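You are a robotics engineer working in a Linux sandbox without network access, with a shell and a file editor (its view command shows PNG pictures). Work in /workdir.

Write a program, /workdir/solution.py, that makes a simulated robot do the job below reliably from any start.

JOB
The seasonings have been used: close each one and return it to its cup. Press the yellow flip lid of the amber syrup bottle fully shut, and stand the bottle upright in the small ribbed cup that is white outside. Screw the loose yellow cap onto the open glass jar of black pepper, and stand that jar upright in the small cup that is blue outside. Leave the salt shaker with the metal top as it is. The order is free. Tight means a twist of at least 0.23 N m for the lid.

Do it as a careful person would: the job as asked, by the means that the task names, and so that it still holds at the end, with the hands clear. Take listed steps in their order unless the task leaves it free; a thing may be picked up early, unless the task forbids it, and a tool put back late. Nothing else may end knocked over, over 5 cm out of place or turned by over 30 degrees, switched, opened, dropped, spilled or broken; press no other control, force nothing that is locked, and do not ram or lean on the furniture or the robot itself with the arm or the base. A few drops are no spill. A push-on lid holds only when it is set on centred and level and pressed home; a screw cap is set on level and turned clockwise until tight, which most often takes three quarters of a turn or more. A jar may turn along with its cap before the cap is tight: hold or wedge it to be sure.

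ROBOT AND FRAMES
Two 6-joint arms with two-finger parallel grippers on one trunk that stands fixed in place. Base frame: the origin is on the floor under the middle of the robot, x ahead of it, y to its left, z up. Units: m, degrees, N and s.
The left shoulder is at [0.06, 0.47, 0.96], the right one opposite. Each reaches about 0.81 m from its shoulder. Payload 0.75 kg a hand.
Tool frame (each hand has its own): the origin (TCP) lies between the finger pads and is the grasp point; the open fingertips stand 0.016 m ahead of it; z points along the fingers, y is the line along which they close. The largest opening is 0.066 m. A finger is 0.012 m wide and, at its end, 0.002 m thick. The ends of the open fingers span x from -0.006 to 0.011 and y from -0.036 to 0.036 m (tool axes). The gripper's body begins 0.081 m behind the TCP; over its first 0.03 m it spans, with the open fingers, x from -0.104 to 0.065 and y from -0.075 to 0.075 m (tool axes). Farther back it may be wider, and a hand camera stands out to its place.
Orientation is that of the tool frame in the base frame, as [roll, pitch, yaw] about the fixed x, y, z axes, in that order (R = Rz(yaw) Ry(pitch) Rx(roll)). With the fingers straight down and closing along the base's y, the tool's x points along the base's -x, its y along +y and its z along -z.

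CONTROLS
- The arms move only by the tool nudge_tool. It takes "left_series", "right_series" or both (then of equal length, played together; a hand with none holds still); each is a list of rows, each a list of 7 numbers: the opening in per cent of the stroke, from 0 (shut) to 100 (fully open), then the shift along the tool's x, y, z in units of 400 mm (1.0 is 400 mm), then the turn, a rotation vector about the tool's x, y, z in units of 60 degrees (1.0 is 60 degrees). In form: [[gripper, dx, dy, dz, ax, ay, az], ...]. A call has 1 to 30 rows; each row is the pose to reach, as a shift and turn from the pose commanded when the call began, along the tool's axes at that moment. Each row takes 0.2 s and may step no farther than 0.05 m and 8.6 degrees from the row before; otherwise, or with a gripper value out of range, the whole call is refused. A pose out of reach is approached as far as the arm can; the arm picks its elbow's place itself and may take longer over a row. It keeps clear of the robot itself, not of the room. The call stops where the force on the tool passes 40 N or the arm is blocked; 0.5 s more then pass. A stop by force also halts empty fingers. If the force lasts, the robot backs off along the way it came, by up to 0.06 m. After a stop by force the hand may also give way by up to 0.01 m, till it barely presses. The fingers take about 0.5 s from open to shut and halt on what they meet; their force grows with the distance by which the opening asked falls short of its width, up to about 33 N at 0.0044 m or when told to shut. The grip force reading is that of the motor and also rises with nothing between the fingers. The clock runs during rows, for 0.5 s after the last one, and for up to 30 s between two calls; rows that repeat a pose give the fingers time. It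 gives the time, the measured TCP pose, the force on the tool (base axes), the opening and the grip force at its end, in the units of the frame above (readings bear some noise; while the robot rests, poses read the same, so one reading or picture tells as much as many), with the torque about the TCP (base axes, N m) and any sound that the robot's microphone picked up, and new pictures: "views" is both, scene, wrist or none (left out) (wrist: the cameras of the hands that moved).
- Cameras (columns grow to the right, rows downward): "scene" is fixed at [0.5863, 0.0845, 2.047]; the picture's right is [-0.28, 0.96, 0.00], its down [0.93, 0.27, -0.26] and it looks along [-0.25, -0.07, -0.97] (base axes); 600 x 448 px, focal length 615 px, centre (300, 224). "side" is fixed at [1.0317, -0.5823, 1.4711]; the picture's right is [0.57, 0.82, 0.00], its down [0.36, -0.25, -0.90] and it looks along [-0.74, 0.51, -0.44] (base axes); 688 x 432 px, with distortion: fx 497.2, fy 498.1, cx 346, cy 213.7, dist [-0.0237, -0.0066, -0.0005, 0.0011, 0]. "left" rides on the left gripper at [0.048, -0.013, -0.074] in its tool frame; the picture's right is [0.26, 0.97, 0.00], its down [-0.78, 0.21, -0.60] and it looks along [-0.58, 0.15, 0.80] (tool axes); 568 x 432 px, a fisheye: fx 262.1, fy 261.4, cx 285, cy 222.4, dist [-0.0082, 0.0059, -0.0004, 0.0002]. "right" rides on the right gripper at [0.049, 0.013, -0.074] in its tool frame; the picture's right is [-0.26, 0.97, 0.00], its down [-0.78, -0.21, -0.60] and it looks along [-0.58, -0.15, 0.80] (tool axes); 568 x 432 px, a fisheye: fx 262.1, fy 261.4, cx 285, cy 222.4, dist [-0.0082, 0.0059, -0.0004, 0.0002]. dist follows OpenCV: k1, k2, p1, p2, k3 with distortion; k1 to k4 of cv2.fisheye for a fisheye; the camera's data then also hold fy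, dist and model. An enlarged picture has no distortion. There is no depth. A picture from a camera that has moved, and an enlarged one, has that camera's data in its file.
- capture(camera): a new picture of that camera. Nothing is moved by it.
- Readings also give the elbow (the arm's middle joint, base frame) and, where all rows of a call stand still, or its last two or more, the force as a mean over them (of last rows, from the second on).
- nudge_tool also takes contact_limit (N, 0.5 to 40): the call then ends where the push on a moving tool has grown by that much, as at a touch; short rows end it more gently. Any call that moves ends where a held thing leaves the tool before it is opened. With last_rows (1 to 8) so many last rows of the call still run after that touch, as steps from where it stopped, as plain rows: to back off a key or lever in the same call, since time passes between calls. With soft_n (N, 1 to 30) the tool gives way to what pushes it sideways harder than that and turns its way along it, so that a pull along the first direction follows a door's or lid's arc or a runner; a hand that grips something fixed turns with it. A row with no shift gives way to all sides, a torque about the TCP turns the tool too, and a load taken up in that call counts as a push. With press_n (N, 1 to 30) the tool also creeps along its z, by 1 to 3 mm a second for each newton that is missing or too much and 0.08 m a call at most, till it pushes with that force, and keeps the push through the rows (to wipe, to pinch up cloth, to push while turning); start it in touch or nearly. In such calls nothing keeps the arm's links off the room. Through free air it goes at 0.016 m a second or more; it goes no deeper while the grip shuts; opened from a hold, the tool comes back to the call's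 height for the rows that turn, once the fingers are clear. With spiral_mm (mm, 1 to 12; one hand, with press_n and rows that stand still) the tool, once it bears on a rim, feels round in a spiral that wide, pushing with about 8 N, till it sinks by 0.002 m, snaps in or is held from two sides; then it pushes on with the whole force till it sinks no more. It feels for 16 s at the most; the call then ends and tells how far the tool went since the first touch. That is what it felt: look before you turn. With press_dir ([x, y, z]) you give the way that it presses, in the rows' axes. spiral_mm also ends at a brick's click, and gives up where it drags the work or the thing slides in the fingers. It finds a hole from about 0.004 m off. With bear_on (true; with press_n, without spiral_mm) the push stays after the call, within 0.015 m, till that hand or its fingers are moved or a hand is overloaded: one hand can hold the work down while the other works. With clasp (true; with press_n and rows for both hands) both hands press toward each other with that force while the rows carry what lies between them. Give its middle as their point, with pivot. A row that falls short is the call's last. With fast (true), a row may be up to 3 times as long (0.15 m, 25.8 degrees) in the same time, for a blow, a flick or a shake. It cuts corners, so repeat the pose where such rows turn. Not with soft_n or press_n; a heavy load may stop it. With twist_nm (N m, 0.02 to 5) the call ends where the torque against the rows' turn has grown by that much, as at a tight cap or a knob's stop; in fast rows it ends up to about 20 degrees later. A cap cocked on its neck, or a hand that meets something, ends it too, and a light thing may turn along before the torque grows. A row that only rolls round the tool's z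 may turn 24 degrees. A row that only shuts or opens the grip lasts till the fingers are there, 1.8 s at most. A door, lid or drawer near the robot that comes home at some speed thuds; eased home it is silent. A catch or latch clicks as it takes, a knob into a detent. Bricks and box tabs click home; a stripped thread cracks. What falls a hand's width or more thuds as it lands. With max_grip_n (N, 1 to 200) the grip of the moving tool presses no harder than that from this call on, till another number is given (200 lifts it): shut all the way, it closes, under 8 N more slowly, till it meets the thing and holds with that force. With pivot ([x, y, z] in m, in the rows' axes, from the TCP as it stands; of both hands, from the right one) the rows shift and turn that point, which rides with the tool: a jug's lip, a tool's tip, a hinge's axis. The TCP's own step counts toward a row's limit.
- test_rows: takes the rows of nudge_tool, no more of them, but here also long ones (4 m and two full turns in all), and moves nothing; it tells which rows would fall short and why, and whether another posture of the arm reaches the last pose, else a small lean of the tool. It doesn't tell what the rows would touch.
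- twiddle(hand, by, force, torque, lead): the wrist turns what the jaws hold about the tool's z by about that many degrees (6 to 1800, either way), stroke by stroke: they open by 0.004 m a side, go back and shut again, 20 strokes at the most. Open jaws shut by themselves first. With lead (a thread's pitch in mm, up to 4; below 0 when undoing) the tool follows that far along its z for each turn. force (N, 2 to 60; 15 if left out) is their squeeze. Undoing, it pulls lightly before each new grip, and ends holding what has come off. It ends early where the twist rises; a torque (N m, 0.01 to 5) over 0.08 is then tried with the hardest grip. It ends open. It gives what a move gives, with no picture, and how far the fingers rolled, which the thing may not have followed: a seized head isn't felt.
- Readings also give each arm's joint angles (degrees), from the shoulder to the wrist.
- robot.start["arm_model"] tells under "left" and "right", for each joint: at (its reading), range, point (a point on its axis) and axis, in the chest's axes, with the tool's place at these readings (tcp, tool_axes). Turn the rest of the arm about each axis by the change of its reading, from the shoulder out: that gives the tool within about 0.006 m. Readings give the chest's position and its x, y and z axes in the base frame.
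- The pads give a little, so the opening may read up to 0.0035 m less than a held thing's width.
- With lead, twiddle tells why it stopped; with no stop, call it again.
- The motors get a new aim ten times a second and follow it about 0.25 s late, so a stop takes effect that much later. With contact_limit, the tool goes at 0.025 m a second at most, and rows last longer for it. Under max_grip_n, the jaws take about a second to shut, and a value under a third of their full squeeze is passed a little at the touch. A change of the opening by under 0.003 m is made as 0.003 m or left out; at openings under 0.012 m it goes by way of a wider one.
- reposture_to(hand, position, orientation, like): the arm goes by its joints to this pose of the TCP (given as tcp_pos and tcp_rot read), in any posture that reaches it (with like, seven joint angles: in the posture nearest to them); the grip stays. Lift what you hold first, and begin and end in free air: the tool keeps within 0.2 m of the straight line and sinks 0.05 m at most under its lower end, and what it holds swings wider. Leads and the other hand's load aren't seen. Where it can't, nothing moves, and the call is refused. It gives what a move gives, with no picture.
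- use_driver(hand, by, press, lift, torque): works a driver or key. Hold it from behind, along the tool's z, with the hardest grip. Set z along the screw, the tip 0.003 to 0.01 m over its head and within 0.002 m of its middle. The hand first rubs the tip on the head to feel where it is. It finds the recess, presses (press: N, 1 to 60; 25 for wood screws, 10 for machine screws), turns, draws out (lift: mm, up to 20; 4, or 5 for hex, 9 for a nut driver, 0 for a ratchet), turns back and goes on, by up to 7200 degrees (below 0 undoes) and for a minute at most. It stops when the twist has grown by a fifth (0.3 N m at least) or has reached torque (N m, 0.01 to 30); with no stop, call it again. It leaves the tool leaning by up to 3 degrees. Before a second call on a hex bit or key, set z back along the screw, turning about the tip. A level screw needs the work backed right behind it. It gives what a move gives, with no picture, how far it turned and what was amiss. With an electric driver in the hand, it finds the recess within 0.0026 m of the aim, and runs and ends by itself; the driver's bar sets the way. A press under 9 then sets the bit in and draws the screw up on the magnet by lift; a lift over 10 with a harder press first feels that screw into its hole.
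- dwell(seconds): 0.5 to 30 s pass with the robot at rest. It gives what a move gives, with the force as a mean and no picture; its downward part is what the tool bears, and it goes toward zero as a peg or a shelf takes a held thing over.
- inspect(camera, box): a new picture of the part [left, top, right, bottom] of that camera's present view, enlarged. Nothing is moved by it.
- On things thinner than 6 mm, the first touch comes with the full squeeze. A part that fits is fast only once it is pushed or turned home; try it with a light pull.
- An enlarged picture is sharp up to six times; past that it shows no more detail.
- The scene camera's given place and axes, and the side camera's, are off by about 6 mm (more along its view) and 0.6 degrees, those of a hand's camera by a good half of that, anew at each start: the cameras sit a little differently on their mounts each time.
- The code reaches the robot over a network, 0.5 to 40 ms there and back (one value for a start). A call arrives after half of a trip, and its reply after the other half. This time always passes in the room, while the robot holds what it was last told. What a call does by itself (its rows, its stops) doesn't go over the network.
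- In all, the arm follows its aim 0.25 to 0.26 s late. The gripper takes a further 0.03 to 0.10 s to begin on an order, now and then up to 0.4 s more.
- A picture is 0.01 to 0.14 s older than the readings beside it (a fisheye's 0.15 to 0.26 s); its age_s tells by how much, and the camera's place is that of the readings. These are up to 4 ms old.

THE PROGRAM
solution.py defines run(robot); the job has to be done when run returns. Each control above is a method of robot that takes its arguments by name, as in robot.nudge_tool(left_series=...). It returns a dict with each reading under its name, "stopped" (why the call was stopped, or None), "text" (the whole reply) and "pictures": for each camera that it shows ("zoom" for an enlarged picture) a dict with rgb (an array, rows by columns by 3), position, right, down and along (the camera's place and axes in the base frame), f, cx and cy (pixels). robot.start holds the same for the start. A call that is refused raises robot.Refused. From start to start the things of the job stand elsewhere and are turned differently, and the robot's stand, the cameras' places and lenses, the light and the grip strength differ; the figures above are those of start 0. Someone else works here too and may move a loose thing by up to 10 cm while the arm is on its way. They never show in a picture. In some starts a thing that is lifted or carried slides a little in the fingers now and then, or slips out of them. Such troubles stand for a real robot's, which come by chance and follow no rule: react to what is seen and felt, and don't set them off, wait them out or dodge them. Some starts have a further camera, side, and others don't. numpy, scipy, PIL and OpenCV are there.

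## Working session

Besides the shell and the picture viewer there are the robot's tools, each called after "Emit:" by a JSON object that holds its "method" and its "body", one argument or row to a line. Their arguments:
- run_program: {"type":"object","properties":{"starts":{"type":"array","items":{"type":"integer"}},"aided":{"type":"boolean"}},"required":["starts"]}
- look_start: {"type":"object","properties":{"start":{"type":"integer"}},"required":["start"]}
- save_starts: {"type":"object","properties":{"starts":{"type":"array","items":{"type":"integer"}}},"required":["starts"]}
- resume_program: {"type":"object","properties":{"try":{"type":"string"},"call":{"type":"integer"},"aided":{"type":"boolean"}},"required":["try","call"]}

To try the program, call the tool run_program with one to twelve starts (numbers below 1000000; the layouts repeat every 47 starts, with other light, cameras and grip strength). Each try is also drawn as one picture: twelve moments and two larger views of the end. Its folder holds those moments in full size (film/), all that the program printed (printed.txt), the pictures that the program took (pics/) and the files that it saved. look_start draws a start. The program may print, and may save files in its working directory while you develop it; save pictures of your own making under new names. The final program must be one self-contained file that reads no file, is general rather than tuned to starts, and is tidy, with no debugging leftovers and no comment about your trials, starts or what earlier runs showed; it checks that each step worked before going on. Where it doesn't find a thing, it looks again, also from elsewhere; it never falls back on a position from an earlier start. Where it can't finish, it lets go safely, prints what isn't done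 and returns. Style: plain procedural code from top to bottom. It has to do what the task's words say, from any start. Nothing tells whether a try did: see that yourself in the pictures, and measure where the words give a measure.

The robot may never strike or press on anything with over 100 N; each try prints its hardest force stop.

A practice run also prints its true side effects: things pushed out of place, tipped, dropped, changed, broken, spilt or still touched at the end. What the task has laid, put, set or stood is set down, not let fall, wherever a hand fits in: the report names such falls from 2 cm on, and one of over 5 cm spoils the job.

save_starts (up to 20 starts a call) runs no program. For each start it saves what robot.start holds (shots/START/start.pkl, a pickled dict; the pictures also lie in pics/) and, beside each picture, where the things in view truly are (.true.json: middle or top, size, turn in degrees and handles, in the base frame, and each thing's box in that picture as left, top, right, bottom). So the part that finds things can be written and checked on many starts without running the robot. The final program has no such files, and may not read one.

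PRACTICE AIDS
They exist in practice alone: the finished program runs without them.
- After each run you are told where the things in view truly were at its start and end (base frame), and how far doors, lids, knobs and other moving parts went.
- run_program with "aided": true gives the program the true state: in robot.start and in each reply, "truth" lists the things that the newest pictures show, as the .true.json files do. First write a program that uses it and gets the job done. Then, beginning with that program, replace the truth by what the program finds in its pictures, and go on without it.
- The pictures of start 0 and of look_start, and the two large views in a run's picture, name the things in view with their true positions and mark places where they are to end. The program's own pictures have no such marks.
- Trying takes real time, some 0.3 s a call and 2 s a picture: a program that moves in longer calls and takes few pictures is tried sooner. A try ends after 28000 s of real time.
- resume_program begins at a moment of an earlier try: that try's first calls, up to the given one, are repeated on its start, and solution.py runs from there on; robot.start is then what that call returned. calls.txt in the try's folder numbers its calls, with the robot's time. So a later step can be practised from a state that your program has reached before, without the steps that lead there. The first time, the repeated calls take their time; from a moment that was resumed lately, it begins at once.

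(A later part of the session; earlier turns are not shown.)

```bash
cd /workdir; cat src/f_carry.py; cat dev/harness.py dev/stub.py dev/pr.sh dev/brief.py dev/exp_full.py
```

```text
# ---------------------------------------------------------------- picking and placing

# The height at which each thing is gripped, its width there, and how far the hand backs off to be clear of it.
GRIPS = {'bottle': (0.159, 0.039, 0.055), 'jar': (0.059, 0.042, 0.055), 'cap': (0.012, 0.038, 0.038)}
# How far each thing may hang askew between the pads (degrees).
ASKEW = {'bottle': 5, 'jar': 1, 'cap': 0.5}
# The heights at which the pads may come to hold a thing that slides in them.
HOLDS = {'bottle': (0.159, 0.168), 'jar': (0.059, 0.069, 0.079, 0.089, 0.099), 'cap': (0.012,)}
# How high things are carried above the counter, and how high above its floor they come over a cup.
LOW, OVER = 0.02, 0.066
# A place that both hands reach well.
MIDDLE = np.array([0.42, 0, COUNTER])


def backed(pose, distance):
    return pose @ frame((0, 0, -distance))


def back_off(hand, name):
    set_grip(hand, STROKE)
    settle(hand, backed(pose_of(hand), GRIPS[name][2]), 0.008)


def grip_pose(name, place, heading, tilt):
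    """The pose of a hand that grips a thing which stands at this place."""
    return hand_pose(place + GRIPS[name][0] * UP, heading, tilt) @ frame(-PAD * (name != 'cap', 1, 1))


def room_for(hand, *names):
    """The surroundings of an empty, open hand that is to work on these things."""
    spare = [rider for name in names for rider in riders(name)]
    return dict(surroundings(hand, spare, alone=True), opening=STROKE, load=(), elbow=(85 if 'bottle' in names else 65) * DEG)


def stance(hand, name, place, tilt, height, around):
    """The cost and heading of the best way to grip a thing at a place, to lift it and to back off from it."""
    best = np.inf, 0
    for swing in sorted(np.arange(-90, 91, 15) * DEG, key=abs):
        if abs(swing) < best[0]:
            heading = bearing(hand, place) + swing
            pose = grip_pose(name, place, heading, tilt)
            best = min(best, (strain(hand, [pose, backed(pose, GRIPS[name][2]), shifted(pose, height * UP)], around) + abs(swing), heading))
    return best


def carrying(name, start, goal, height):
    """The ways of carrying a thing from place to place: their cost, the hand, its tilt and its heading at the pick."""
    options = []
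    for hand in SIDE:
        around = room_for(hand, name)
        for tilt in np.arange(0, 51 if name == 'cap' else 91, 10) * DEG:
            cost, heading = stance(hand, name, start, tilt, LOW, around)
            if cost < np.inf:
                cost += stance(hand, name, goal, tilt, height, around)[0] + abs(tilt - (name != 'cap') * 30 * DEG)
                options.append((cost, hand, tilt, heading))
    return options


def aim_at(name, heading, tilt):
    """The pose of a hand that grips a thing as it now stands or lies."""
    return grip_pose(name, apply(pose_of(name), GRIPS[name][0] * UP) - GRIPS[name][0] * UP, heading, tilt)


def reach_round(hand, name, heading, tilt):
    """Bring the open fingers round a thing, guided by the hand's camera."""
    planned = pose_of(name)
    draw_near(hand, backed(aim_at(name, heading, tilt), GRIPS[name][2]), name)
    for back, within in ((0.025, 0.004), (0, 0.002)):
        confirm(hand, name, planned)
        settle(hand, backed(aim_at(name, heading, tilt), back), within)
    confirm(hand, name, planned)


def clamp(hand, name):
    set_grip(hand, 0, rest=6, bearing_down=0.5)
    if abs(width_of(hand) - GRIPS[name][1]) > 0.006:
        world['lost'].add(name)
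        back_off(hand, name)
        raise Trouble(f'the fingers did not get the {name}')


def grasp(hand, name, heading, tilt):
    """Grip a thing and note how it sits in the fingers: still on its floor, but squared up between the pads."""
    reach_round(hand, name, heading, tilt)
    clamp(hand, name)
    standing = pose_of(name)
    put_thing(name, inverse(pose_of(hand)) @ standing, spread(0.002, 4), hand)
    ahead = unit(np.cross(pose_of(hand)[:3, 1], UP))
    constrain(lambda x: np.array([pose_of(name, x)[:3, 2] @ ahead, pose_of(name, x)[2, 3] - standing[2, 3]]), (0.2 * DEG, 0.0003))
    centre(hand, name)


def centre(hand, name):
    """Tell the filter that a held thing lies midway between the fingers and square to them."""
    def off_centre(x):
        held = inverse(pose_of(hand, x)) @ pose_of(name, x)
        return np.array([apply(held, GRIPS[name][0] * UP)[1], held[1, 2]])
    constrain(off_centre, (0.0003, ASKEW[name] * DEG))


def standing_pose(hand, name, place, heading):
    """The pose of a hand in which what it holds stands upright at a place."""
    held = inverse(pose_of(hand)) @ pose_of(name)
    up = held[:3, 2]
    left = unit((0, 1, 0) - up * up[1])
    rotation = turn(2, heading) @ np.array([np.cross(left, up), left, up])
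    return frame(place - rotation @ held[:3, 3], rotation)


def holds(hand):
    return 0.025 < width_of(hand) < 0.05


def hold_of(hand, name):
    """The pose of a held thing as seen from the pads."""
    return inverse(pose_of(hand) @ frame(PAD)) @ pose_of(name)


def shift_hold(hand, name, height, swing=0):
    """Take a held thing to have slid until the pads are at this height on it, and to have swung about them."""
    held = hold_of(hand, name)
    held = frame(PAD, turn(1, swing)) @ held @ frame((inverse(held)[2, 3] - height) * UP)
    world['things'][name] = {'base': held @ inverse(twist(world['x'][BLOCK[name]])), 'parent': hand}


def loosen_hold(hand, name, slide, swing):
    """Allow for a held thing's having slid between the pads and swung about them."""
    held, askew = hold_of(hand, name), min(swing, ASKEW[name] / 2)
    doubts = np.diag(spread(slide, (askew, swing, askew)))
    modes = np.array([untwist(inverse(held) @ twist(0.001 * doubt) @ held) for doubt in doubts]) / 0.001
    world['P'][BLOCK[name], BLOCK[name]] += modes.T @ modes
    centre(hand, name)


def guess_hold(hand, name, views, swings):
    """Take the guess at a thing's slide and swing that these pictures bear out best; tell whether it has kept its place."""
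    thing, x, covariance, trials = world['things'][name], world['x'], world['P'], []
    height, parts = inverse(hold_of(hand, name))[2, 3], sorted(set(riders(name)) - {'lid'})
    guesses = [(height, 0, (0.001, ASKEW[name] / 5), 0), (height, 0, (0.005, 3), 0.08)]
    for height, swing, doubt, handicap in guesses + [(height, swing, (0.004, 5), 0.12) for height in HOLDS[name] for swing in swings]:
        world['things'][name], world['x'], world['P'] = thing, x.copy(), covariance.copy()
        shift_hold(hand, name, height, swing * DEG)
        loosen_hold(hand, name, *doubt)
        prior = world['x'].copy(), world['P'].copy()
        for view in views:
            found, _, start = track(take_up(view), parts)
            refine(view, list(found), start)
        total = sum(search(view, part, world['x'], world['P'] / 10)[0] - handicap for view in views for part in parts)
        if handicap:
            prior[0][BLOCK[name]] = world['x'][BLOCK[name]]
        trials.append((total, handicap, world['things'][name], *prior))
    total, handicap, world['things'][name], world['x'], world['P'] = max(trials, key=lambda trial: trial[0])
    return not handicap and total > sum(CONVINCING[part] for part in parts)


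def study_hold(hand, name, swings=(-15, 0, 15)):
    """Find out how a thing sits in the fingers with the other hand's camera as well; give what both cameras show."""
    views = [side_view(OTHER[hand], place_of(name)), shoot(hand)]
    loosen_hold(hand, name, 0.006, 8)
    observe(views[0])
    guess_hold(hand, name, views, swings)
    return {**look(OTHER[hand], views[0]), **look(hand, views[1])}


def measure_hold(hand, name):
    """Measure how a thing sits in the fingers, where it may have slid or swung; give what the pictures show."""
    view = shoot(hand)
    return look(hand, view) if guess_hold(hand, name, [view], (0,)) else study_hold(hand, name)


def check_hold(hand, name):
    """Make sure that a thing is still seen in the fingers; if it is not, reckon with its having slid all the way."""
    found = measure_hold(hand, name) if holds(hand) else {}
    if name not in found:
        shift_hold(hand, name, HOLDS[name][-1])
        raise Trouble(f'the {name} has slipped')
    return found


def lift(hand, name, level):
    """Bring a held thing to this level, and do so again if it is seen to have slid."""
    for _ in range(3):
        settle(hand, shifted(pose_of(hand), (level - place_of(name)[2]) * UP), 0.003)
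        check_hold(hand, name)
        if place_of(name)[2] > level - 0.008:
            break


def pick(name, options):
    """Pick a thing up in the best of these ways; give the hand."""
    hand, tilt, heading = cheapest(options, f'neither hand can carry the {name}')
    travel(OTHER[hand], HOME)
    grasp(hand, name, heading, tilt)
    loosen(hand + ' joints', np.full(6, 0.15 * DEG))
    loosen(name, spread(0.0005, ASKEW[name] / 3))
    lift(hand, name, place_of(name)[2] + LOW)
    look('scene')
    return hand


def leaving(hand, name, place, height, *spare):
    """The cost and heading of the best way to stand a held thing at a place."""
    held = hold_of(hand, name)
    tilt, slid = np.arctan2(-held[0, 2], -held[2, 2]), inverse(held)[2, 3] - GRIPS[name][0]
    return stance(hand, name, place + slid * UP, tilt, height, room_for(hand, name, *spare))


def hover(hand, name, place, height, *spare, share=1):
    """Bring a held thing upright to this height above a place; give the hand's heading."""
    heading, = cheapest([leaving(hand, name, place, height, *spare)], f'the {name} cannot be brought to its place')
    travel(hand, standing_pose(hand, name, place + height * UP, heading), 0.02, share)
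    return heading


def release(hand, name, floor):
    """Open the fingers and back off from a thing that stands at this height; it counts as lost until it is seen there."""
    world['lost'].add(name)
    pose = pose_of(name)
    stand(name, frame((*pose[:2, 3], floor), turn(2, np.arctan2(pose[1, 0], pose[0, 0]))), 0.004)
    back_off(hand, name)


def sink(hand, name, level):
    """Let a held thing sink until something bears it; tell whether it got down to this level."""
    for force in (3, 3, 3, 4, 5, 6):
        height = place_of(name)[2]
        press(hand, force)
        if height - place_of(name)[2] < 0.001 and -0.005 < height - level < 0.003:
            break
    return place_of(name)[2] < level + 0.007


def lower(hand, name, place, heading):
    glide(hand, standing_pose(hand, name, place + 0.005 * UP, heading), step=0.004)
    return sink(hand, name, place[2])


def free_places(name, gap, near=MIDDLE):
    """Places on the counter where a thing would stand this far from all others, the nearest to a point first."""
    x, y, radius, _ = cylinders(None, riders(name)).T
    places = [np.array([ahead, aside, COUNTER]) for ahead in np.arange(world['edge'] + 0.04, 0.62, 0.02)
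              for aside in np.arange(-0.44, 0.45, 0.02)]
    places.sort(key=lambda place: apart(place, near))
    return [place for place in places if np.min(np.hypot(x - place[0], y - place[1]) - radius) > BULK[name][0][0] + gap]


def set_down(hand, name, place):
    """Stand a held thing on the counter."""
    heading = hover(hand, name, place, LOW)
    measure_hold(hand, name)
    look('scene')
    if not any(np.linalg.norm(free - place) < 0.015 for free in free_places(name, 0.01)):
        raise Trouble(f'the place for the {name} is taken')
    settle(hand, standing_pose(hand, name, place + 0.015 * UP, heading), 0.004)
    if not lower(hand, name, place, heading):
        raise Trouble(f'the {name} does not come to stand')
    release(hand, name, COUNTER)
    confirm(hand, name, pose_of(name))


def move_to(name, places):
    """Carry a thing to the first of these places that a hand can take it to; tell whether there is one."""
    for place in places:
        options = carrying(name, place_of(name), place, LOW)
        if least_cost(options) < np.inf:
            hand = pick(name, options)
            set_down(hand, name, place)
            travel(hand, HOME)
            return True
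    return False


def approach(hand, name, goal):
    """Carry a held thing low over the counter, where it cannot fall far, and raise it only next to its goal."""
    for place in free_places(name, 0.02, goal + 0.03 * unit((place_of(name) - goal) * (1, 1, 0)))[:30]:
        if leaving(hand, name, place, goal[2] - COUNTER)[0] < 3:
            hover(hand, name, place, LOW)
            check_hold(hand, name)
            look('scene')
            return lift(hand, name, goal[2])


def floor_of(cup):
    return place_of(cup) + CUP_FLOOR * UP


def in_cup(name):
    return CUP_OF[name] in world['things'] and apart(place_of(name), place_of(CUP_OF[name])) < 0.03


def nearest_place(hand, name):
    """The nearest free place at which a hand can well stand what it holds."""
    for place in free_places(name, 0.04, pose_of(hand)[:3, 3]):
        if leaving(hand, name, place, LOW)[0] < 3:
            return place
    raise Trouble(f'there is no place for the {name}')


def grasp_fallen(name):
    """Grip a fallen thing by its top and raise it a little; give the hand, its tilt, and whether the hold is fit to stand it up."""
    top = 'cap' if name == 'jar' and 'cap on' in world['done'] else name
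    along, options = np.arctan2(pose_of(name)[1, 2], pose_of(name)[0, 2]), []
    for hand in SIDE:
        around = dict(room_for(hand, name), opening=AJAR, elbow=60 * DEG)
        for upright in range(30, 151, 10):
            for swing in (-15, 0, 15):
                heading, tilt, fit = along + swing * DEG, upright * DEG - lean_of(name), upright <= 100 and not swing
                pose = aim_at(top, heading, tilt)
                cost = strain(hand, [backed(pose, GRIPS[top][2]), pose, shifted(pose, LOW * UP)], around)
                options.append((cost + abs(upright - 70) / 60 + abs(swing) / 15 + 3 * (not fit), hand, heading, tilt, fit))
    hand, heading, tilt, fit = cheapest(options, f'neither hand reaches the fallen {name}')
    set_grip(hand, AJAR)
    reach_round(hand, top, heading, tilt)
    clamp(hand, top)
    put_thing(name, inverse(pose_of(hand)) @ pose_of(name), spread(0.002, 2), hand)
    settle(hand, shifted(pose_of(hand), LOW * UP), 0.003)
    return hand, tilt, fit


def stand_up(name):
    """Bring a fallen thing near and stand it on the counter; if the hold is not fit for that, lay it down there."""
    hand, tilt, fit = grasp_fallen(name)
    here, around, options = pose_of(hand)[:3, 3], surroundings(hand, alone=True), []
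    for place in free_places(name, 0.04, here):
        for swing in np.array([-45, 0, 45]) * DEG:
            poses = [hand_pose((*place[:2], here[2]), bearing(hand, place) + swing, each) for each in (tilt, 0)]
            cost = abs(swing) + 10 * apart(place, here)
            if cost < least_cost(options) and apply(poses[0], load_of(hand)[:, :3])[:, 0].min() > world['edge'] + 0.03:
                cost += strain(hand, poses[:2 - fit], around) + (leaving(hand, name, place, LOW)[0] if fit else 0)
                options.append((cost, place, poses[0]))
    place, pose = cheapest(options, f'there is no room to stand the {name} up')
    travel(hand, pose, 0.01)
    if not fit:
        glide(hand, shifted(pose, -LOW * UP), step=0.004)
        release(hand, name, COUNTER)
        raise Trouble(f'the {name} needs another hold')
    hover(hand, name, place, 1.5 * LOW)
    study_hold(hand, name, range(-75, 16, 15))
    set_down(hand, name, place)
    travel(hand, HOME)


def need(*names):
    """Make sure that these things are known and upright."""
    look('scene')
    for name in names:
        if name not in world['things']:
            raise Trouble(f'the {name} cannot be found')
        if name in CUP_OF and lean_of(name) > 10 * DEG:
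            stand_up(name)


def lower_into_cup(hand, name, cup):
    """Centre a held thing over its cup and lower it; tell whether it got down."""
    planned = place_of(cup)
    hover(hand, name, floor_of(cup), OVER, share=0.5)
    lift(hand, name, floor_of(cup)[2] + OVER)
    heading = hover(hand, name, floor_of(cup), OVER)
    for _ in range(3):
        seen = {**check_hold(hand, name), **look('scene')}
        if cup not in seen and cup not in look(OTHER[hand], side_view(OTHER[hand], planned)):
            raise Trouble(f'the {cup} is not where it was')
        if apart(place_of(cup), planned) > 0.015:
            return False
        if place_of(name)[2] < floor_of(cup)[2] + 0.058 and apart(place_of(name), place_of(cup)) < 0.002:
            break
        settle(hand, standing_pose(hand, name, floor_of(cup) + 0.052 * UP, heading), 0.0015)
    if lower(hand, name, floor_of(cup), heading):
        return True
    lift(hand, name, floor_of(cup)[2] + OVER)
    loosen(cup, spread((0.005, 0.005, 0), 0))
    study_hold(hand, name)
    return False


def stow(name):
    """Stand a thing in its cup, by way of the middle of the counter if neither hand reaches both well."""
    cup = CUP_OF[name]
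    need(name, cup)
    if in_cup(name):
        return
    direct = least_cost(carrying(name, place_of(name), floor_of(cup), OVER))
    move_to(name, (place for place in free_places(name, 0.04)[:12 * (direct > 3)]
                   if least_cost(carrying(name, place_of(name), place, LOW))
                   + least_cost(carrying(name, place, floor_of(cup), OVER)) + 1.5 < direct))
    hand = pick(name, carrying(name, place_of(name), floor_of(cup), OVER))
    approach(hand, name, floor_of(cup) + OVER * UP)
    if not any(lower_into_cup(hand, name, cup) for _ in range(4)):
        raise Trouble(f'the {name} does not go into its cup')
    release(hand, name, floor_of(cup)[2])
    confirm(hand, name, pose_of(name))
    for each in (hand, OTHER[hand]):
        travel(each, HOME)
    look('scene')
    if not in_cup(name):
        raise Trouble(f'the {name} is not in its cup')
"""Development wrapper: logs calls, draws overlays, keeps checkpoints."""
import sys,pickle,time,traceback,os,copy
sys.path.insert(0,'/workdir/dev')
import numpy as np,cv2
import sol
from sol import *
from off import draw,true_poses,NAMES
np.set_printoptions(precision=1,suppress=True,linewidth=220)
H={'n':0,'T':{},'log':[],'f':None,'pic':0}
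def say(*a):
    print('[%d]'%H['n'],*a,file=H['f'],flush=True)
def fmt(v,k=1,p=1): return '('+' '.join('%.*f'%(p,a*k) for a in v)+')'
class Spy:
    def __init__(s,r): s._r=r; s.start=r.start; s.Refused=r.Refused
    def __getattr__(s,k):
        f=getattr(s._r,k)
        def g(**a):
            r=f(**a); H['n']+=1
            if 'truth' in r: H['truth']=r['truth']; true_poses(r['truth'],H['T'])
            H['log'].append((k,a,{x:y for x,y in r.items() if x not in('truth',)}))
            if 'left_tcp_pos' in r:
                sol.world['reading']=r
                h=a.get('hand') or ('left' if 'left_series' in a else 'right')
                o=' '.join(f'{x}={y}' for x,y in a.items() if 'series' not in x and x not in('hand','press_dir'))
                P=sol.pose_of(h); head=r['text'].split('\n'); extra=[l for l in head if not l.startswith(('left','right','chest','time','taken'))]
                say(k[:5],h[0],len(a.get(h+'_series',[])),o or '',fmt(P[:3,3],1000),'F',fmt(r[h+'_ft_force'],1,0),'Mz',r[h+'_moment'][2],'j6 %d'%r[h+'_joint angles'][-1],'w%.1f'%(1000*r[h+'_gripper_width']),' | '.join(e for e in extra if not e.startswith('stopped:')).replace('the commanded pose is now the measured one','')[:300])
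            return r
        return g
def errors(names=None):
    out=''
    for n in names or sol.world['things']:
        if n in H['T'] and not sol.world['things'][n]['parent']:
            e=(sol.place_of(n)-H['T'][n][:3,3])*1000; out+=' %s%s'%(n[:2],fmt(e[:2]))
    return out
MID={'bottle':0.083,'jar':0.05,'cap':0.009}
def held_errors():
    if 'truth' not in H: return ''
    W=sol.world['things']; L=H['truth']['things'] if isinstance(H['truth'],dict) else H['truth']
    off=[(sol.place_of(n)-H['T'][n][:3,3])[:2] for n in W if n in H['T'] and not W[n]['parent']]
    off=np.r_[np.median(off,0),0] if off else np.zeros(3); out=''
    for t in L:
        n=NAMES.get(t['name'])
        if n in MID and n in W and 'centre' in t and (W[n]['parent'] or t.get('tilt',0)>1):
            P=sol.pose_of(n); out+=' HELD %s%s tilt %.0f/%d'%(n,fmt(apply(P,MID[n]*UP)-t['centre']-off,1000,0),np.arccos(min(1,P[2,2]))/DEG,t.get('tilt',0))
    return out
_observe=sol.observe; _detect=sol.detect; _make=sol.make_view
def make_view(c,p):
    v=_make(c,p); v['n']=H['n']; return v
_search=sol.search; _track=sol.track; _stand=sol.stand; N=[]
def search(v,name,x,P,**k):
    r=_search(v,name,x,P,**k)
    if r[1]>0.25: N.append(f'{name} {r[0]:.2f}/{r[1]:.1f}')
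    return r
def track(v,names):
    N.clear(); r=_track(v,names); v.setdefault('tries',[]).append((sum(r[0].values()),list(N))); return r
def stand(name,pose,*a):
    N.append(f'\n      ?{name}@{pose[0, 3]:.3f},{pose[1, 3]:.3f},{np.arccos(min(pose[2,2],1))/DEG:.0f}'); return _stand(name,pose,*a)
sol.search=search; sol.track=track; sol.stand=stand
def observe(v):
    v['tries']=[]; _observe(v); notes=max(v['tries'],key=lambda t:t[0])[1]
    say('LOOK',v['n'],v['camera'],' '.join(notes).replace(' cup','').replace('0.','.'),'| err',errors(),held_errors())
    cv2.imwrite(H.get('dir','.')+'/o_%03d_%s.jpg'%(v['n'],v['camera']),draw(v,v['found']))
    return v
def detect(views,name,*a,**k):
    N.clear(); t=time.time(); r=_detect(views,name,*a,**k)
    say('DETECT',name,r,errors([name]) if r else '','%.1fs'%(time.time()-t),' '.join(N).replace(' '+name+' ',' ').replace('0.','.')); return r
sol.observe=observe; sol.detect=detect; sol.make_view=make_view
def checkpoint(tag):
    pickle.dump((H['n'],{k:v for k,v in sol.world.items() if k!='robot'},H['T']),open('cp_%s.pkl'%tag,'wb')); say('CHECKPOINT',tag)
def restore(robot,path):
    H['n'],w,H['T']=pickle.load(open(path,'rb')); sol.world.update({'lost':set(),**w},robot=robot,reading=robot.start)
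def go(robot,f):
    __import__('shutil').copy('/workdir/dev/sol.py','sol.py'); H['f']=open('log.txt','w'); spy=Spy(robot); H['log'].append(('start',{},robot.start))
    if 'truth' in robot.start: true_poses(robot.start['truth'],H['T'])
    sol.print=lambda *a:(print(*a),say('PRINT',*a))
    try: f(spy)
    except Exception: traceback.print_exc(limit=-3,file=sys.stdout); say(traceback.format_exc())
    pickle.dump((H['log'],H['T']),open('log.pkl','wb')); H['f'].close()
def offline(run,tag):
    """Load a checkpoint with the reading that went with it."""
    import types
    L,T=pickle.load(open(f'/workdir/runs/{run}/log.pkl','rb'))
    H['f']=sys.stdout; H['n'],w,H['T']=pickle.load(open(f'/workdir/runs/{run}/cp_{tag}.pkl','rb'))
    sol.world.update(w); return L

def tru(name):
    L=H['truth']['things'] if isinstance(H['truth'],dict) else H['truth']
    t=[t for t in L if NAMES.get(t['name'])==name and 'centre' in t]
    return (fmt(t[0]['centre'],1000,0)+' yaw %d tilt %d'%(t[0].get('yaw',0),t[0].get('tilt',0))) if t else '-'
def rep(*names):
    for n in names:
        P=sol.pose_of(n); say('  EST',n,fmt(apply(P,(0,0,{'bottle':0.083,'jar':0.05,'cap':0.009}.get(n,0.023))),1000),'up',fmt(P[:2,2],1/DEG),'TRUE',tru(n))

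def traced(module,name):
    f=getattr(module,name)
    def g(*a,**k):
        say('>>',name,*[x if isinstance(x,str) else '%.0f'%(x/DEG) for x in a if isinstance(x,(str,float))]); r=f(*a,**k)
        if name in('measure_lid',): say('   =',r/DEG)
        return r
    setattr(module,name,g)
for _n in ('survey','free_hands','grasp','hover','lower','release','set_down','measure_lid','park','reach_round','move_to','stand_up','side_view','study_hold'): traced(sol,_n)
def _step(name,f):
    def g():
        say('STEP',name); checkpoint('%s_%d'%(name.replace(' ',''),H['n'])); f()
    return g
sol.STEPS[:]=[(n,_step(n,f),a) for n,f,a in sol.STEPS]
import sys
sys.path.insert(0,'/workdir/dev')
def run(robot):
    import harness, exp
    harness.go(robot,exp.f)
#!/bin/bash
cd /workdir; date
for d in runs/$1_*; do p=$(cat $d/printed.txt | tr '\n' ';' | cut -c1-400); [ -n "$p" ] && echo "== $d: $p"; done
python dev/q10.py runs/$1_* | grep -v "missing \[\] {} \[\]" | cut -c1-300; grep -c look_on runs/$1_*/log.txt | grep -v ':0'; python dev/q9.py runs/$1_*
import sys,re,glob
# brief view of logs: steps, troubles, sounds, stops
for d in sys.argv[1:]:
    print('==',d.split('/')[-1]); last=''
    out=[]
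    for l in open(d+'/log.txt'):
        l=l.rstrip()
        if re.search(r'STEP|PRINT|heard|stopped|Error|File "|>> (grasp|park|move_to)|   =',l):
            out.append(re.sub(r' +',' ',re.sub(r'F \(.*?\) ','',l))[:170].replace('stopped in row','stop').replace('the torque grew by the amount asked','torque').replace('>> ','').replace('STEP ','#'))
    print(' ; '.join(out))
import harness,sol
def f(robot): sol.run(robot)
```

Emit:
{"method": "run_program", "body": {
  "starts": [214,212,211]
}}

```text
start 214: the program ran to its end; ended at 69 s after 22 calls; force stops 0; side effects: none; picture: runs/052_start214/film.png
truly, at the start (base frame, m): cane syrup bottle flip lid middle [0.53, -0.056, 1.102], turned to 80.0 degrees (shut 0.0, open 150.0); cane syrup bottle middle [0.523, -0.039, 0.998], turned -157.0 degrees; fat dish top [0.376, -0.175, 0.923], turned -102.0 degrees; spice jar middle [0.397, 0.108, 0.965], turned -121.0 degrees; ramekin top [0.47, 0.29, 0.923], turned -158.0 degrees; salt shaker middle [0.407, -0.4, 0.959], turned -90.0 degrees; ramekin middle [0.47, 0.29, 0.938], turned -158.0 degrees; lid middle [0.407, 0.19, 0.924], turned -90.0 degrees; drippings dish middle [0.376, -0.175, 0.938], turned -102.0 degrees
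truly, at the end (base frame, m): cane syrup bottle flip lid middle [0.53, -0.056, 1.102], turned to 80.0 degrees (shut 0.0, open 150.0); cane syrup bottle middle [0.523, -0.039, 0.998], turned -157.0 degrees; fat dish top [0.376, -0.175, 0.923], turned -102.0 degrees; spice jar middle [0.397, 0.108, 0.965], turned -121.0 degrees; ramekin top [0.47, 0.29, 0.923], turned -158.0 degrees; salt shaker middle [0.407, -0.4, 0.959], turned -90.0 degrees; ramekin middle [0.47, 0.29, 0.938], turned -158.0 degrees; lid middle [0.407, 0.19, 0.924], turned -90.0 degrees; drippings dish middle [0.376, -0.175, 0.938], turned -102.0 degrees
truly, parts that move: cane syrup bottle flip lid turns from 0 (shut) to 150 (open) degrees: 80 at the start, 80 to 80 on the way, 80 at the end
Traceback (most recent call last):
  File "/workdir/dev/exp.py", line 17, in <lambda>
    sol.look=lambda c,v=None: {n:1 for n in world['things']} if S['blind'] else lk(c,v)
                                                                                ~~^^^^^
  File "/workdir/dev/sol.py", line 1044, in look
    allow_for_moves(view)
    ~~~~~~~~~~~~~~~^^^^^^
  File "/workdir/dev/sol.py", line 735, in allow_for_moves
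    here = search(view, name, world['x'], covariance, telling(name))[0]
           ~~~~~~^^^^^^^^^^^^^^^^^^^^^^^^^^^^^^^^^^^^^^^^^^^^^^^^^^^
TypeError: search() takes 4 positional arguments but 5 were given

start 212: the program ran to its end; ended at 69 s after 22 calls; force stops 0; side effects: none; picture: runs/052_start212/film.png
truly, at the start (base frame, m): cane syrup bottle flip lid middle [0.479, -0.022, 1.102], turned to 80.0 degrees (shut 0.0, open 150.0); cane syrup bottle middle [0.483, -0.041, 0.998], turned 12.0 degrees; fat dish top [0.609, -0.157, 0.923], turned -105.0 degrees; spice jar middle [0.494, 0.033, 0.965], turned 137.0 degrees; ramekin top [0.435, 0.381, 0.923], turned 140.0 degrees; ramekin middle [0.435, 0.381, 0.938], turned 140.0 degrees; salt shaker middle [0.611, -0.35, 0.959], turned -90.0 degrees
truly, at the end (base frame, m): cane syrup bottle flip lid middle [0.479, -0.022, 1.102], turned to 80.0 degrees (shut 0.0, open 150.0); cane syrup bottle middle [0.483, -0.041, 0.998], turned 12.0 degrees; fat dish top [0.609, -0.157, 0.923], turned -105.0 degrees; spice jar middle [0.494, 0.033, 0.965], turned 137.0 degrees; ramekin top [0.435, 0.381, 0.923], turned 140.0 degrees; ramekin middle [0.435, 0.381, 0.938], turned 140.0 degrees; salt shaker middle [0.611, -0.35, 0.959], turned -90.0 degrees; lid middle [0.611, 0.24, 0.924], turned -90.0 degrees
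truly, parts that move: cane syrup bottle flip lid turns from 0 (shut) to 150 (open) degrees: 80 at the start, 80 to 80 on the way, 80 at the end
Traceback (most recent call last):
  File "/workdir/dev/exp.py", line 17, in <lambda>
    sol.look=lambda c,v=None: {n:1 for n in world['things']} if S['blind'] else lk(c,v)
                                                                                ~~^^^^^
  File "/workdir/dev/sol.py", line 1044, in look
    allow_for_moves(view)
    ~~~~~~~~~~~~~~~^^^^^^
  File "/workdir/dev/sol.py", line 735, in allow_for_moves
    here = search(view, name, world['x'], covariance, telling(name))[0]
           ~~~~~~^^^^^^^^^^^^^^^^^^^^^^^^^^^^^^^^^^^^^^^^^^^^^^^^^^^
TypeError: search() takes 4 positional arguments but 5 were given

start 211: the program ran to its end; ended at 69 s after 22 calls; force stops 0; side effects: none; picture: runs/052_start211/film.png
truly, at the start (base frame, m): cane syrup bottle flip lid middle [0.534, -0.064, 1.102], turned to 80.0 degrees (shut 0.0, open 150.0); cane syrup bottle middle [0.551, -0.073, 0.998], turned 63.0 degrees; fat dish top [0.437, -0.287, 0.923], turned -40.0 degrees; spice jar middle [0.379, 0.13, 0.965], turned -35.0 degrees; ramekin top [0.553, 0.247, 0.923], turned 41.0 degrees; salt shaker middle [0.45, -0.436, 0.959], turned -90.0 degrees; drippings dish middle [0.437, -0.287, 0.938], turned -40.0 degrees; ramekin middle [0.553, 0.247, 0.938], turned 41.0 degrees; lid middle [0.45, 0.154, 0.924], turned -90.0 degrees
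truly, at the end (base frame, m): cane syrup bottle flip lid middle [0.534, -0.064, 1.102], turned to 80.0 degrees (shut 0.0, open 150.0); cane syrup bottle middle [0.551, -0.073, 0.998], turned 63.0 degrees; fat dish top [0.437, -0.287, 0.923], turned -40.0 degrees; spice jar middle [0.379, 0.13, 0.965], turned -35.0 degrees; ramekin top [0.553, 0.247, 0.923], turned 41.0 degrees; salt shaker middle [0.45, -0.436, 0.959], turned -90.0 degrees; drippings dish middle [0.437, -0.287, 0.938], turned -40.0 degrees; ramekin middle [0.553, 0.247, 0.938], turned 41.0 degrees; lid middle [0.45, 0.154, 0.924], turned -90.0 degrees
truly, parts that move: cane syrup bottle flip lid turns from 0 (shut) to 150 (open) degrees: 80 at the start, 80 to 80 on the way, 80 at the end
Traceback (most recent call last):
  File "/workdir/dev/exp.py", line 17, in <lambda>
    sol.look=lambda c,v=None: {n:1 for n in world['things']} if S['blind'] else lk(c,v)
                                                                                ~~^^^^^
  File "/workdir/dev/sol.py", line 1044, in look
    allow_for_moves(view)
    ~~~~~~~~~~~~~~~^^^^^^
  File "/workdir/dev/sol.py", line 735, in allow_for_moves
    here = search(view, name, world['x'], covariance, telling(name))[0]
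           ~~~~~~^^^^^^^^^^^^^^^^^^^^^^^^^^^^^^^^^^^^^^^^^^^^^^^^^^^
TypeError: search() takes 4 positional arguments but 5 were given
```

```bash
cd /workdir; sed -i 's/^def search(v,name,x,P,\*\*k):/def search(v,name,x,P,*a,**k):/; s/r=_search(v,name,x,P,\*\*k)/r=_search(v,name,x,P,*a,**k)/' dev/harness.py; grep -n "_search" dev/harness.py
```

```text
49:_search=sol.search; _track=sol.track; _stand=sol.stand; N=[]
51:    r=_search(v,name,x,P,*a,**k)
```

Emit:
{"method": "run_program", "body": {
  "starts": [214,212,211]
}}

```text
start 214: the program ran to its end; ended at 546 s after 293 calls; force stops 0; side effects: none; picture: runs/053_start214/film.png
truly, at the start (base frame, m): cane syrup bottle flip lid middle [0.53, -0.056, 1.102], turned to 80.0 degrees (shut 0.0, open 150.0); cane syrup bottle middle [0.523, -0.039, 0.998], turned -157.0 degrees; fat dish top [0.376, -0.175, 0.923], turned -102.0 degrees; spice jar middle [0.397, 0.108, 0.965], turned -121.0 degrees; ramekin top [0.47, 0.29, 0.923], turned -158.0 degrees; salt shaker middle [0.407, -0.4, 0.959], turned -90.0 degrees; ramekin middle [0.47, 0.29, 0.938], turned -158.0 degrees; lid middle [0.407, 0.19, 0.924], turned -90.0 degrees; drippings dish middle [0.376, -0.175, 0.938], turned -102.0 degrees
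truly, at the end (base frame, m): cane syrup bottle flip lid middle [0.373, -0.169, 1.094], turned to -0.0 degrees (shut 0.0, open 150.0); cane syrup bottle middle [0.373, -0.169, 1.006], turned -155.0 degrees; fat dish top [0.376, -0.174, 0.923], turned -102.0 degrees; spice jar middle [0.485, 0.304, 0.973], turned -97.0 degrees; ramekin top [0.484, 0.305, 0.923], turned -158.0 degrees; salt shaker middle [0.407, -0.4, 0.959], turned -90.0 degrees; lid middle [0.485, 0.304, 1.018], turned 78.0 degrees; ramekin middle [0.484, 0.305, 0.938], turned -158.0 degrees; drippings dish middle [0.376, -0.174, 0.938], turned -102.0 degrees
truly, parts that move: cane syrup bottle flip lid turns from 0 (shut) to 150 (open) degrees: 80 at the start, -0 to 80 on the way, -0 at the end
FAKE need bottle [-17. -29.] early
Starting afresh: the bottle has moved
FAKE need bottle white cup [ 7. 62.] early
Starting afresh: the bottle has moved
FAKE carry bottle [-10.  44.] late
FAKE need jar cap [40.  7.] late
FAKE carry cap [23. 18.] late
FAKE carry jar [-2. 54.] early

start 212: the program ran to its end; ended at 594 s after 305 calls; force stops 0; side effects: none; picture: runs/053_start212/film.png
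truly, at the start (base frame, m): cane syrup bottle flip lid middle [0.479, -0.022, 1.102], turned to 80.0 degrees (shut 0.0, open 150.0); cane syrup bottle middle [0.483, -0.041, 0.998], turned 12.0 degrees; fat dish top [0.609, -0.157, 0.923], turned -105.0 degrees; spice jar middle [0.494, 0.033, 0.965], turned 137.0 degrees; ramekin top [0.435, 0.381, 0.923], turned 140.0 degrees; ramekin middle [0.435, 0.381, 0.938], turned 140.0 degrees; salt shaker middle [0.611, -0.35, 0.959], turned -90.0 degrees
truly, at the end (base frame, m): cane syrup bottle flip lid middle [0.61, -0.157, 1.094], turned to -0.0 degrees (shut 0.0, open 150.0); cane syrup bottle middle [0.61, -0.156, 1.006], turned -20.0 degrees; fat dish top [0.609, -0.157, 0.923], turned -105.0 degrees; spice jar middle [0.438, 0.394, 0.973], turned 172.0 degrees; ramekin top [0.439, 0.394, 0.923], turned 137.0 degrees; lid middle [0.438, 0.394, 1.018], turned 16.0 degrees; ramekin middle [0.439, 0.394, 0.938], turned 137.0 degrees; salt shaker middle [0.611, -0.35, 0.959], turned -90.0 degrees
truly, parts that move: cane syrup bottle flip lid turns from 0 (shut) to 150 (open) degrees: 80 at the start, -0 to 80 on the way, -0 at the end
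FAKE need bottle [42. -6.] late
Starting afresh: the lid is not as it was
FAKE need bottle white cup [98. -3.] early
Starting afresh: the bottle is not where it was
FAKE need jar cap [16. 22.] late
FAKE carry cap [ 24. -11.] early
FAKE carry jar [ 1. 43.] late

start 211: the program ran to its end; ended at 659 s after 340 calls; force stops 0; side effects: syrup tipped; picture: runs/053_start211/film.png
truly, at the start (base frame, m): cane syrup bottle flip lid middle [0.534, -0.064, 1.102], turned to 80.0 degrees (shut 0.0, open 150.0); cane syrup bottle middle [0.551, -0.073, 0.998], turned 63.0 degrees; fat dish top [0.437, -0.287, 0.923], turned -40.0 degrees; spice jar middle [0.379, 0.13, 0.965], turned -35.0 degrees; ramekin top [0.553, 0.247, 0.923], turned 41.0 degrees; salt shaker middle [0.45, -0.436, 0.959], turned -90.0 degrees; drippings dish middle [0.437, -0.287, 0.938], turned -40.0 degrees; ramekin middle [0.553, 0.247, 0.938], turned 41.0 degrees; lid middle [0.45, 0.154, 0.924], turned -90.0 degrees
truly, at the end (base frame, m): cane syrup bottle flip lid middle [0.628, -0.226, 0.937], turned to 0.0 degrees (shut 0.0, open 150.0); cane syrup bottle middle [0.595, -0.145, 0.938], turned 22.0 degrees; fat dish top [0.437, -0.287, 0.923], turned -40.0 degrees; spice jar middle [0.553, 0.246, 0.973], turned -13.0 degrees; ramekin top [0.553, 0.247, 0.923], turned 41.0 degrees; salt shaker middle [0.45, -0.436, 0.959], turned -90.0 degrees; drippings dish middle [0.437, -0.287, 0.938], turned -40.0 degrees; lid middle [0.553, 0.246, 1.018], turned 113.0 degrees; ramekin middle [0.553, 0.247, 0.938], turned 41.0 degrees
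truly, parts that move: cane syrup bottle flip lid turns from 0 (shut) to 150 (open) degrees: 80 at the start, -0 to 80 on the way, 0 at the end
FAKE need bottle [-61.  -7.] late
Starting afresh: the lid is not as it was
FAKE need bottle white cup [45. 38.] early
Starting afresh: the bottle is not where it was
Starting afresh: neither hand reaches the fallen bottle
Starting afresh: neither hand reaches the fallen bottle
Starting afresh: neither hand reaches the fallen bottle
FAKE need jar cap [ 47. -25.] late
Starting afresh: the cap has moved
FAKE carry cap [-13.  74.] early
FAKE need jar blue cup [25.  9.] late
Starting afresh: the jar has moved
FAKE carry jar [-55.  71.] early
Not done: the bottle is not in the white cup
```

```bash
cd /workdir; python dev/brief.py runs/053_start211 | cut -c1-2500; grep -n "FAKE need bottle white" runs/053_start211/log.txt
```

```text
== 053_start211
[21] #lid ; [22] PRINT FAKE need bottle [-61. -7.] late ; [25] = 77.53525222977596 ; [25] PRINT Starting afresh: the lid is not as it was ; [45] #lid ; [51] = 76.82194383218099 ; [58] nudge r 15 (551.5 -81.5 1111.1) Mz -0.04 j6 -5 w0.0 heard: click ; [62] = 1.7111892560519213 ; [62] #bottle ; [63] PRINT FAKE need bottle white cup [45. 38.] early ; [63] move_to bottle ; [63] grasp right bottle 39 90 ; [68] PRINT Starting afresh: the bottle is not where it was ; [89] #bottle ; [90] PRINT Starting afresh: neither hand reaches the fallen bottle ; [109] #bottle ; [110] PRINT Starting afresh: neither hand reaches the fallen bottle ; [129] #bottle ; [130] PRINT Starting afresh: neither hand reaches the fallen bottle ; [149] #cap on ; [150] PRINT FAKE need jar cap [ 47. -25.] late ; [150] move_to jar ; [150] move_to cap ; [150] grasp left cap -52 10 ; [153] PRINT Starting afresh: the cap has moved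 ; [174] #cap on ; [175] move_to jar ; [175] move_to cap ; [175] grasp left cap -129 10 ; [191] PRINT FAKE carry cap [-13. 74.] early ; [198] grasp right jar 62 80 ; [229] #cap ; [252] nudge l 20 press_n=3 twist_nm=0.2 (380.2 130.1 1020.6) Mz -0.38 j6 76 w37.8 stop 5 (left hand): torque; ; [272] #jar ; [273] PRINT FAKE need jar blue cup [25. 9.] late ; [273] move_to jar ; [273] grasp left jar -44 30 ; [276] PRINT Starting afresh: the jar has moved ; [298] #jar ; [299] move_to jar ; [299] grasp left jar -47 30 ; [314] PRINT FAKE carry jar [-55. 71.] early ; [340] PRINT Not done: the bottle is not in the white cup
228:[63] PRINT FAKE need bottle white cup [45. 38.] early
```

View /workdir/runs/053_start211/film.png

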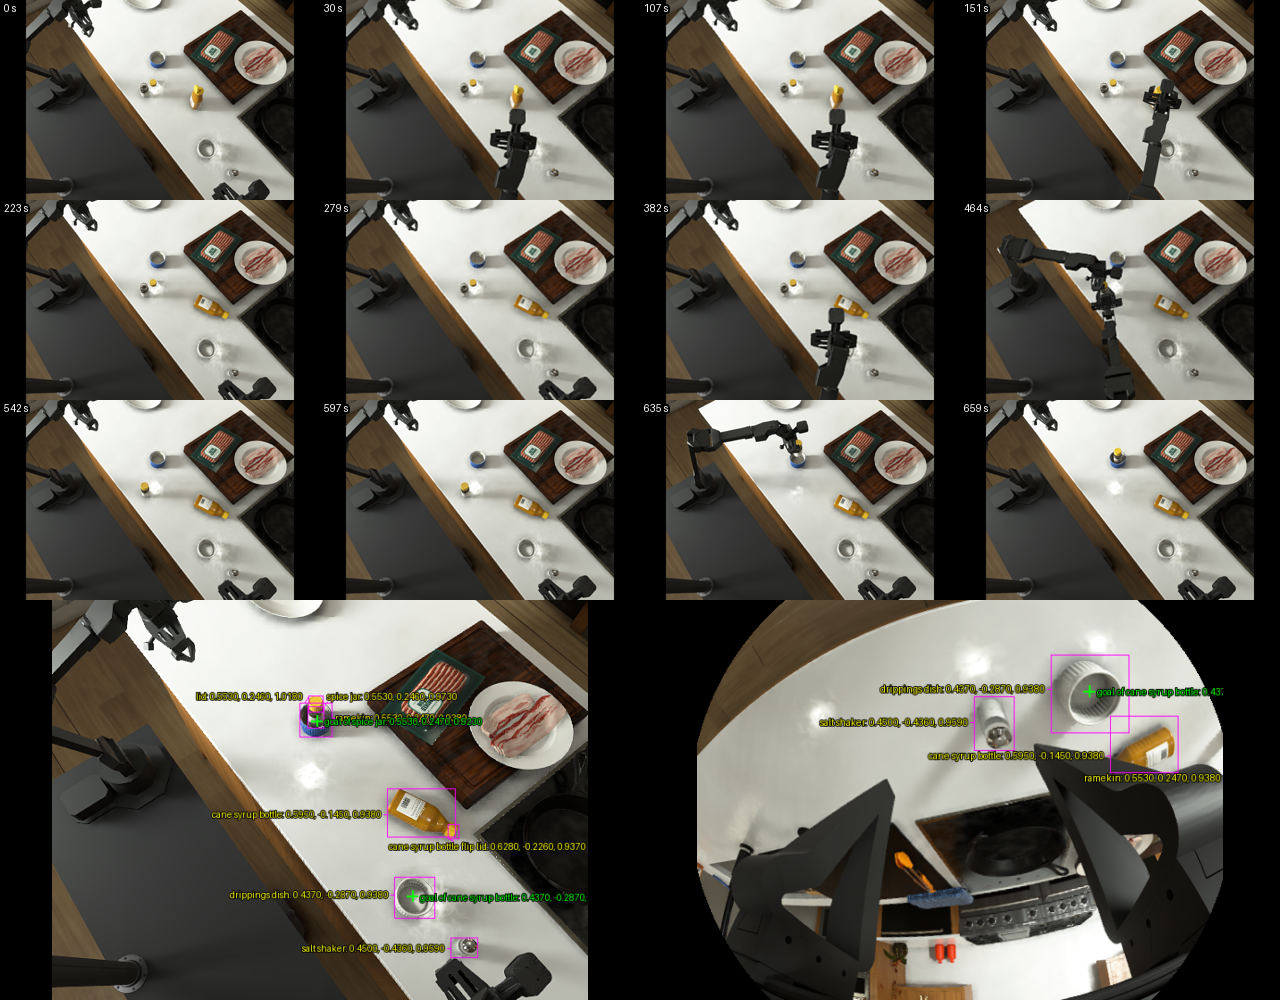

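```bash
cd /workdir; sed -n 222,256p runs/053_start211/log.txt | cut -c1-330; ls runs/053_start211/o_06*
```

```text
[62] LOOK 62 right right .78/1.0 bottle .72/.7 blue .83/1.0 | err  
[62] LOOK 62 right right .78/1.0 bottle .90/.5 lid .66/.9 blue .83/1.0 | err  
[62]    = 1.7111892560519213
[62] STEP bottle
[62] CHECKPOINT bottle_62
[63] LOOK 63 scene blue .84/1.0 cap .94/1.0 jar .51/1.0 white .56/.5 shaker .44/1.0 | err  
[63] PRINT FAKE need bottle white cup [45. 38.] early
[63] >> move_to bottle
[63] >> grasp right bottle 39 90
[63] >> reach_round right bottle 39 90
[64] nudge r 11  (542.4 -62.4 1099.2) F (1 3 8) Mz -0.11 j6 6 w65.8 
[65] LOOK 65 scene bottle .04/.3 lid .00/.6 blue .84/1.0 cap .94/1.0 jar .50/1.0 white .59/.7 shaker .41/1.0 | err  
[66] LOOK 66 right right .66/1.0 bottle .44/.6 lid .23/.6 | err  
[67] nudge r 4  (552.2 -72.8 1096.9) F (7 5 16) Mz 0.09 j6 -2 w66.1 
[68] LOOK 68 right right .67/1.0 bottle .38/.5 lid .22/.6 | err  
[68] PRINT Starting afresh: the bottle is not where it was
[68] >> free_hands
[69] nudge l 3  (335.7 471.3 1177.7) F (3 2 4) Mz -0.05 j6 0 w66.1 
[70] nudge r 3  (553.4 -74.7 1096.5) F (2 -1 8) Mz 0.08 j6 -3 w66.1 
[71] nudge r 24  (580.5 -164.3 1079.6) F (-1 -1 -9) Mz 0.05 j6 3 w65.8 
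[72] nudge r 10  (341.5 -472.1 1177.4) F (2 2 -9) Mz -0.07 j6 -3 w65.8 
[72] >> survey
[73] LOOK 73 scene blue .84/1.0 cap .94/1.0 jar .51/1.0 white .66/1.0 shaker .42/.9 | err  
[74] nudge l 12  (371.9 361.0 1185.6) F (-10 5 -13) Mz -0.03 j6 10 w66.1 
[76] nudge l 9  (361.1 209.0 1184.8) F (-10 9 -12) Mz 0.0 j6 -12 w66.1 
[78] nudge l 11  (340.5 127.6 1186.8) F (-10 15 -16) Mz -0.09 j6 30 w66.1 
[80] nudge l 24  (363.2 431.9 1181.0) F (13 -3 10) Mz 0.03 j6 3 w66.1 
[81] nudge l 5  (341.6 472.2 1176.8) F (13 -2 11) Mz 0.08 j6 -1 w66.1 
[82] nudge r 13  (367.1 -359.4 1191.3) F (-8 -5 -9) Mz 0.02 j6 8 w65.8 
[84] nudge r 9  (359.5 -209.4 1189.1) F (-9 -8 -11) Mz 0.0 j6 -14 w65.8 
[86] nudge r 11  (339.8 -127.7 1190.6) F (-8 -15 -15) Mz 0.17 j6 29 w65.8 
[88] nudge r 24  (365.1 -430.0 1180.6) F (12 3 10) Mz -0.09 j6 2 w65.8 
[89] nudge r 5  (343.1 -468.5 1174.4) F (10 0 7) Mz -0.1 j6 -2 w65.8 
[89] LOOK 73 scene blue .84/1.0 cap .92/1.0 jar .51/1.0 white .66/1.0 shaker .52/.8 | err  
[89] LOOK 75 left left .90/1.0 blue .83/.8 cap .98/1.0 jar .63/1.0 | err  
runs/053_start211/o_062_right.jpg
runs/053_start211/o_063_scene.jpg
runs/053_start211/o_065_scene.jpg
runs/053_start211/o_066_right.jpg
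runs/053_start211/o_068_right.jpg
```

```bash
cd /workdir; cat dev/t30.py; echo ------; cat dev/replay.py | head -60; ls runs | tail -70 | tr '\n' ' '; du -sh runs
```

```text
import sys,pickle,importlib.util,os,numpy as np
def replay(d):
    spec=importlib.util.spec_from_file_location('old',d+'/sol.py'); S=importlib.util.module_from_spec(spec); spec.loader.exec_module(S)
    L,_=pickle.load(open(d+'/log.pkl','rb')); n=[0]
    class R:
        start=L[0][2]; Refused=KeyError
        def __getattr__(s,k):
            def g(**a):
                n[0]+=1; assert L[n[0]][0]==k,(n,k); return L[n[0]][2]
            return g
    lk=S.look
    def look(camera,view=None):
        view=view or S.shoot(camera); W=S.world; x,P=W['x'].copy(),W['P'].copy(); S.take_up(view)
        for name in ('jar','blue cup','white cup'):
            if name in W['things'] and not W['things'][name]['parent']:
                wide=W['P'].copy(); wide[S.BLOCK[name],S.BLOCK[name]]+=np.diag(np.square(S.spread((0.02,0.02,0),0)))
                a=S.search(view,name,W['x'],W['P'],S.telling(name))
                if a[1]>0.25:
                    b=S.search(view,name,W['x'],wide,S.telling(name))
                    print(os.path.basename(d),n[0],camera,name.split()[0],'%.2f %.2f %.2f %.2f %.0f'%(a[0],a[1],b[0],b[1],1000*np.linalg.norm((b[2]-W['x'])[S.BLOCK[name]][:2])),flush=True)
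        W['x'],W['P']=x,P
        return lk(camera,view)
    S.look=look; S.print=lambda *a:None
    if d.split('/')[-1][:3] in('050','051'):
        sys.modules['sol']=S; sys.modules['harness']=S; sys.modules.pop('exp_move',None); import exp_move; f=exp_move.f
    else: f=S.run
    try: f(R())
    except AssertionError as e: print(d,'diverged',e)
for d in sys.argv[1:]: replay(d)
------
"""Replays a logged run with its own code and dumps the state at every hold or lid measurement."""
import sys,pickle,importlib.util,os
def replay(d):
    spec=importlib.util.spec_from_file_location('old',d+'/sol.py'); S=importlib.util.module_from_spec(spec); spec.loader.exec_module(S)
    L,_=pickle.load(open(d+'/log.pkl','rb')); n=[0]
    class R:
        start=L[0][2]; Refused=KeyError
        def __getattr__(s,k):
            def g(**a):
                n[0]+=1; assert L[n[0]][0]==k,(n,k); return L[n[0]][2]
            return g
    def hook(name):
        f=getattr(S,name)
        def g(*a):
            pickle.dump((a,{k:v for k,v in S.world.items() if k!='robot'},L[n[0]+1][2]),open('/tmp/holds/%s_%s_%03d.pkl'%(name,os.path.basename(d),n[0]+1),'wb')); return f(*a)
        setattr(S,name,g)
    hook('measure_hold'); hook('measure_lid'); S.print=lambda *a:None
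    try: S.run(R())
    except AssertionError as e: print(d,'diverged',e)
for d in sys.argv[1:]: replay(d)
035_start111 035_start112 035_start115 035_start116 035_start118 035_start119 035_start120 035_start121 035_start122 035_start123 035_start126 035_start127 036_start111 036_start128 036_start129 036_start130 036_start131 036_start132 036_start133 036_start136 036_start137 036_start138 036_start139 036_start140 037_start111 037_start130 037_start131 037_start137 038_start137 039_start137 040_start146 040_start162 040_start165 040_start175 040_start176 040_start179 040_start180 040_start183 040_start184 040_start185 040_start186 040_start187 041_start201 041_start202 042_start203 042_start204 042_start205 043_start203 044_start203 045_start203 046_start203 047_start205 048_start204 049_start204 050_start206 050_start207 050_start208 050_start209 051_start208 051_start210 051_start211 051_start212 051_start213 051_start214 052_start211 052_start212 052_start214 053_start211 053_start212 053_start214 11G	runs
```

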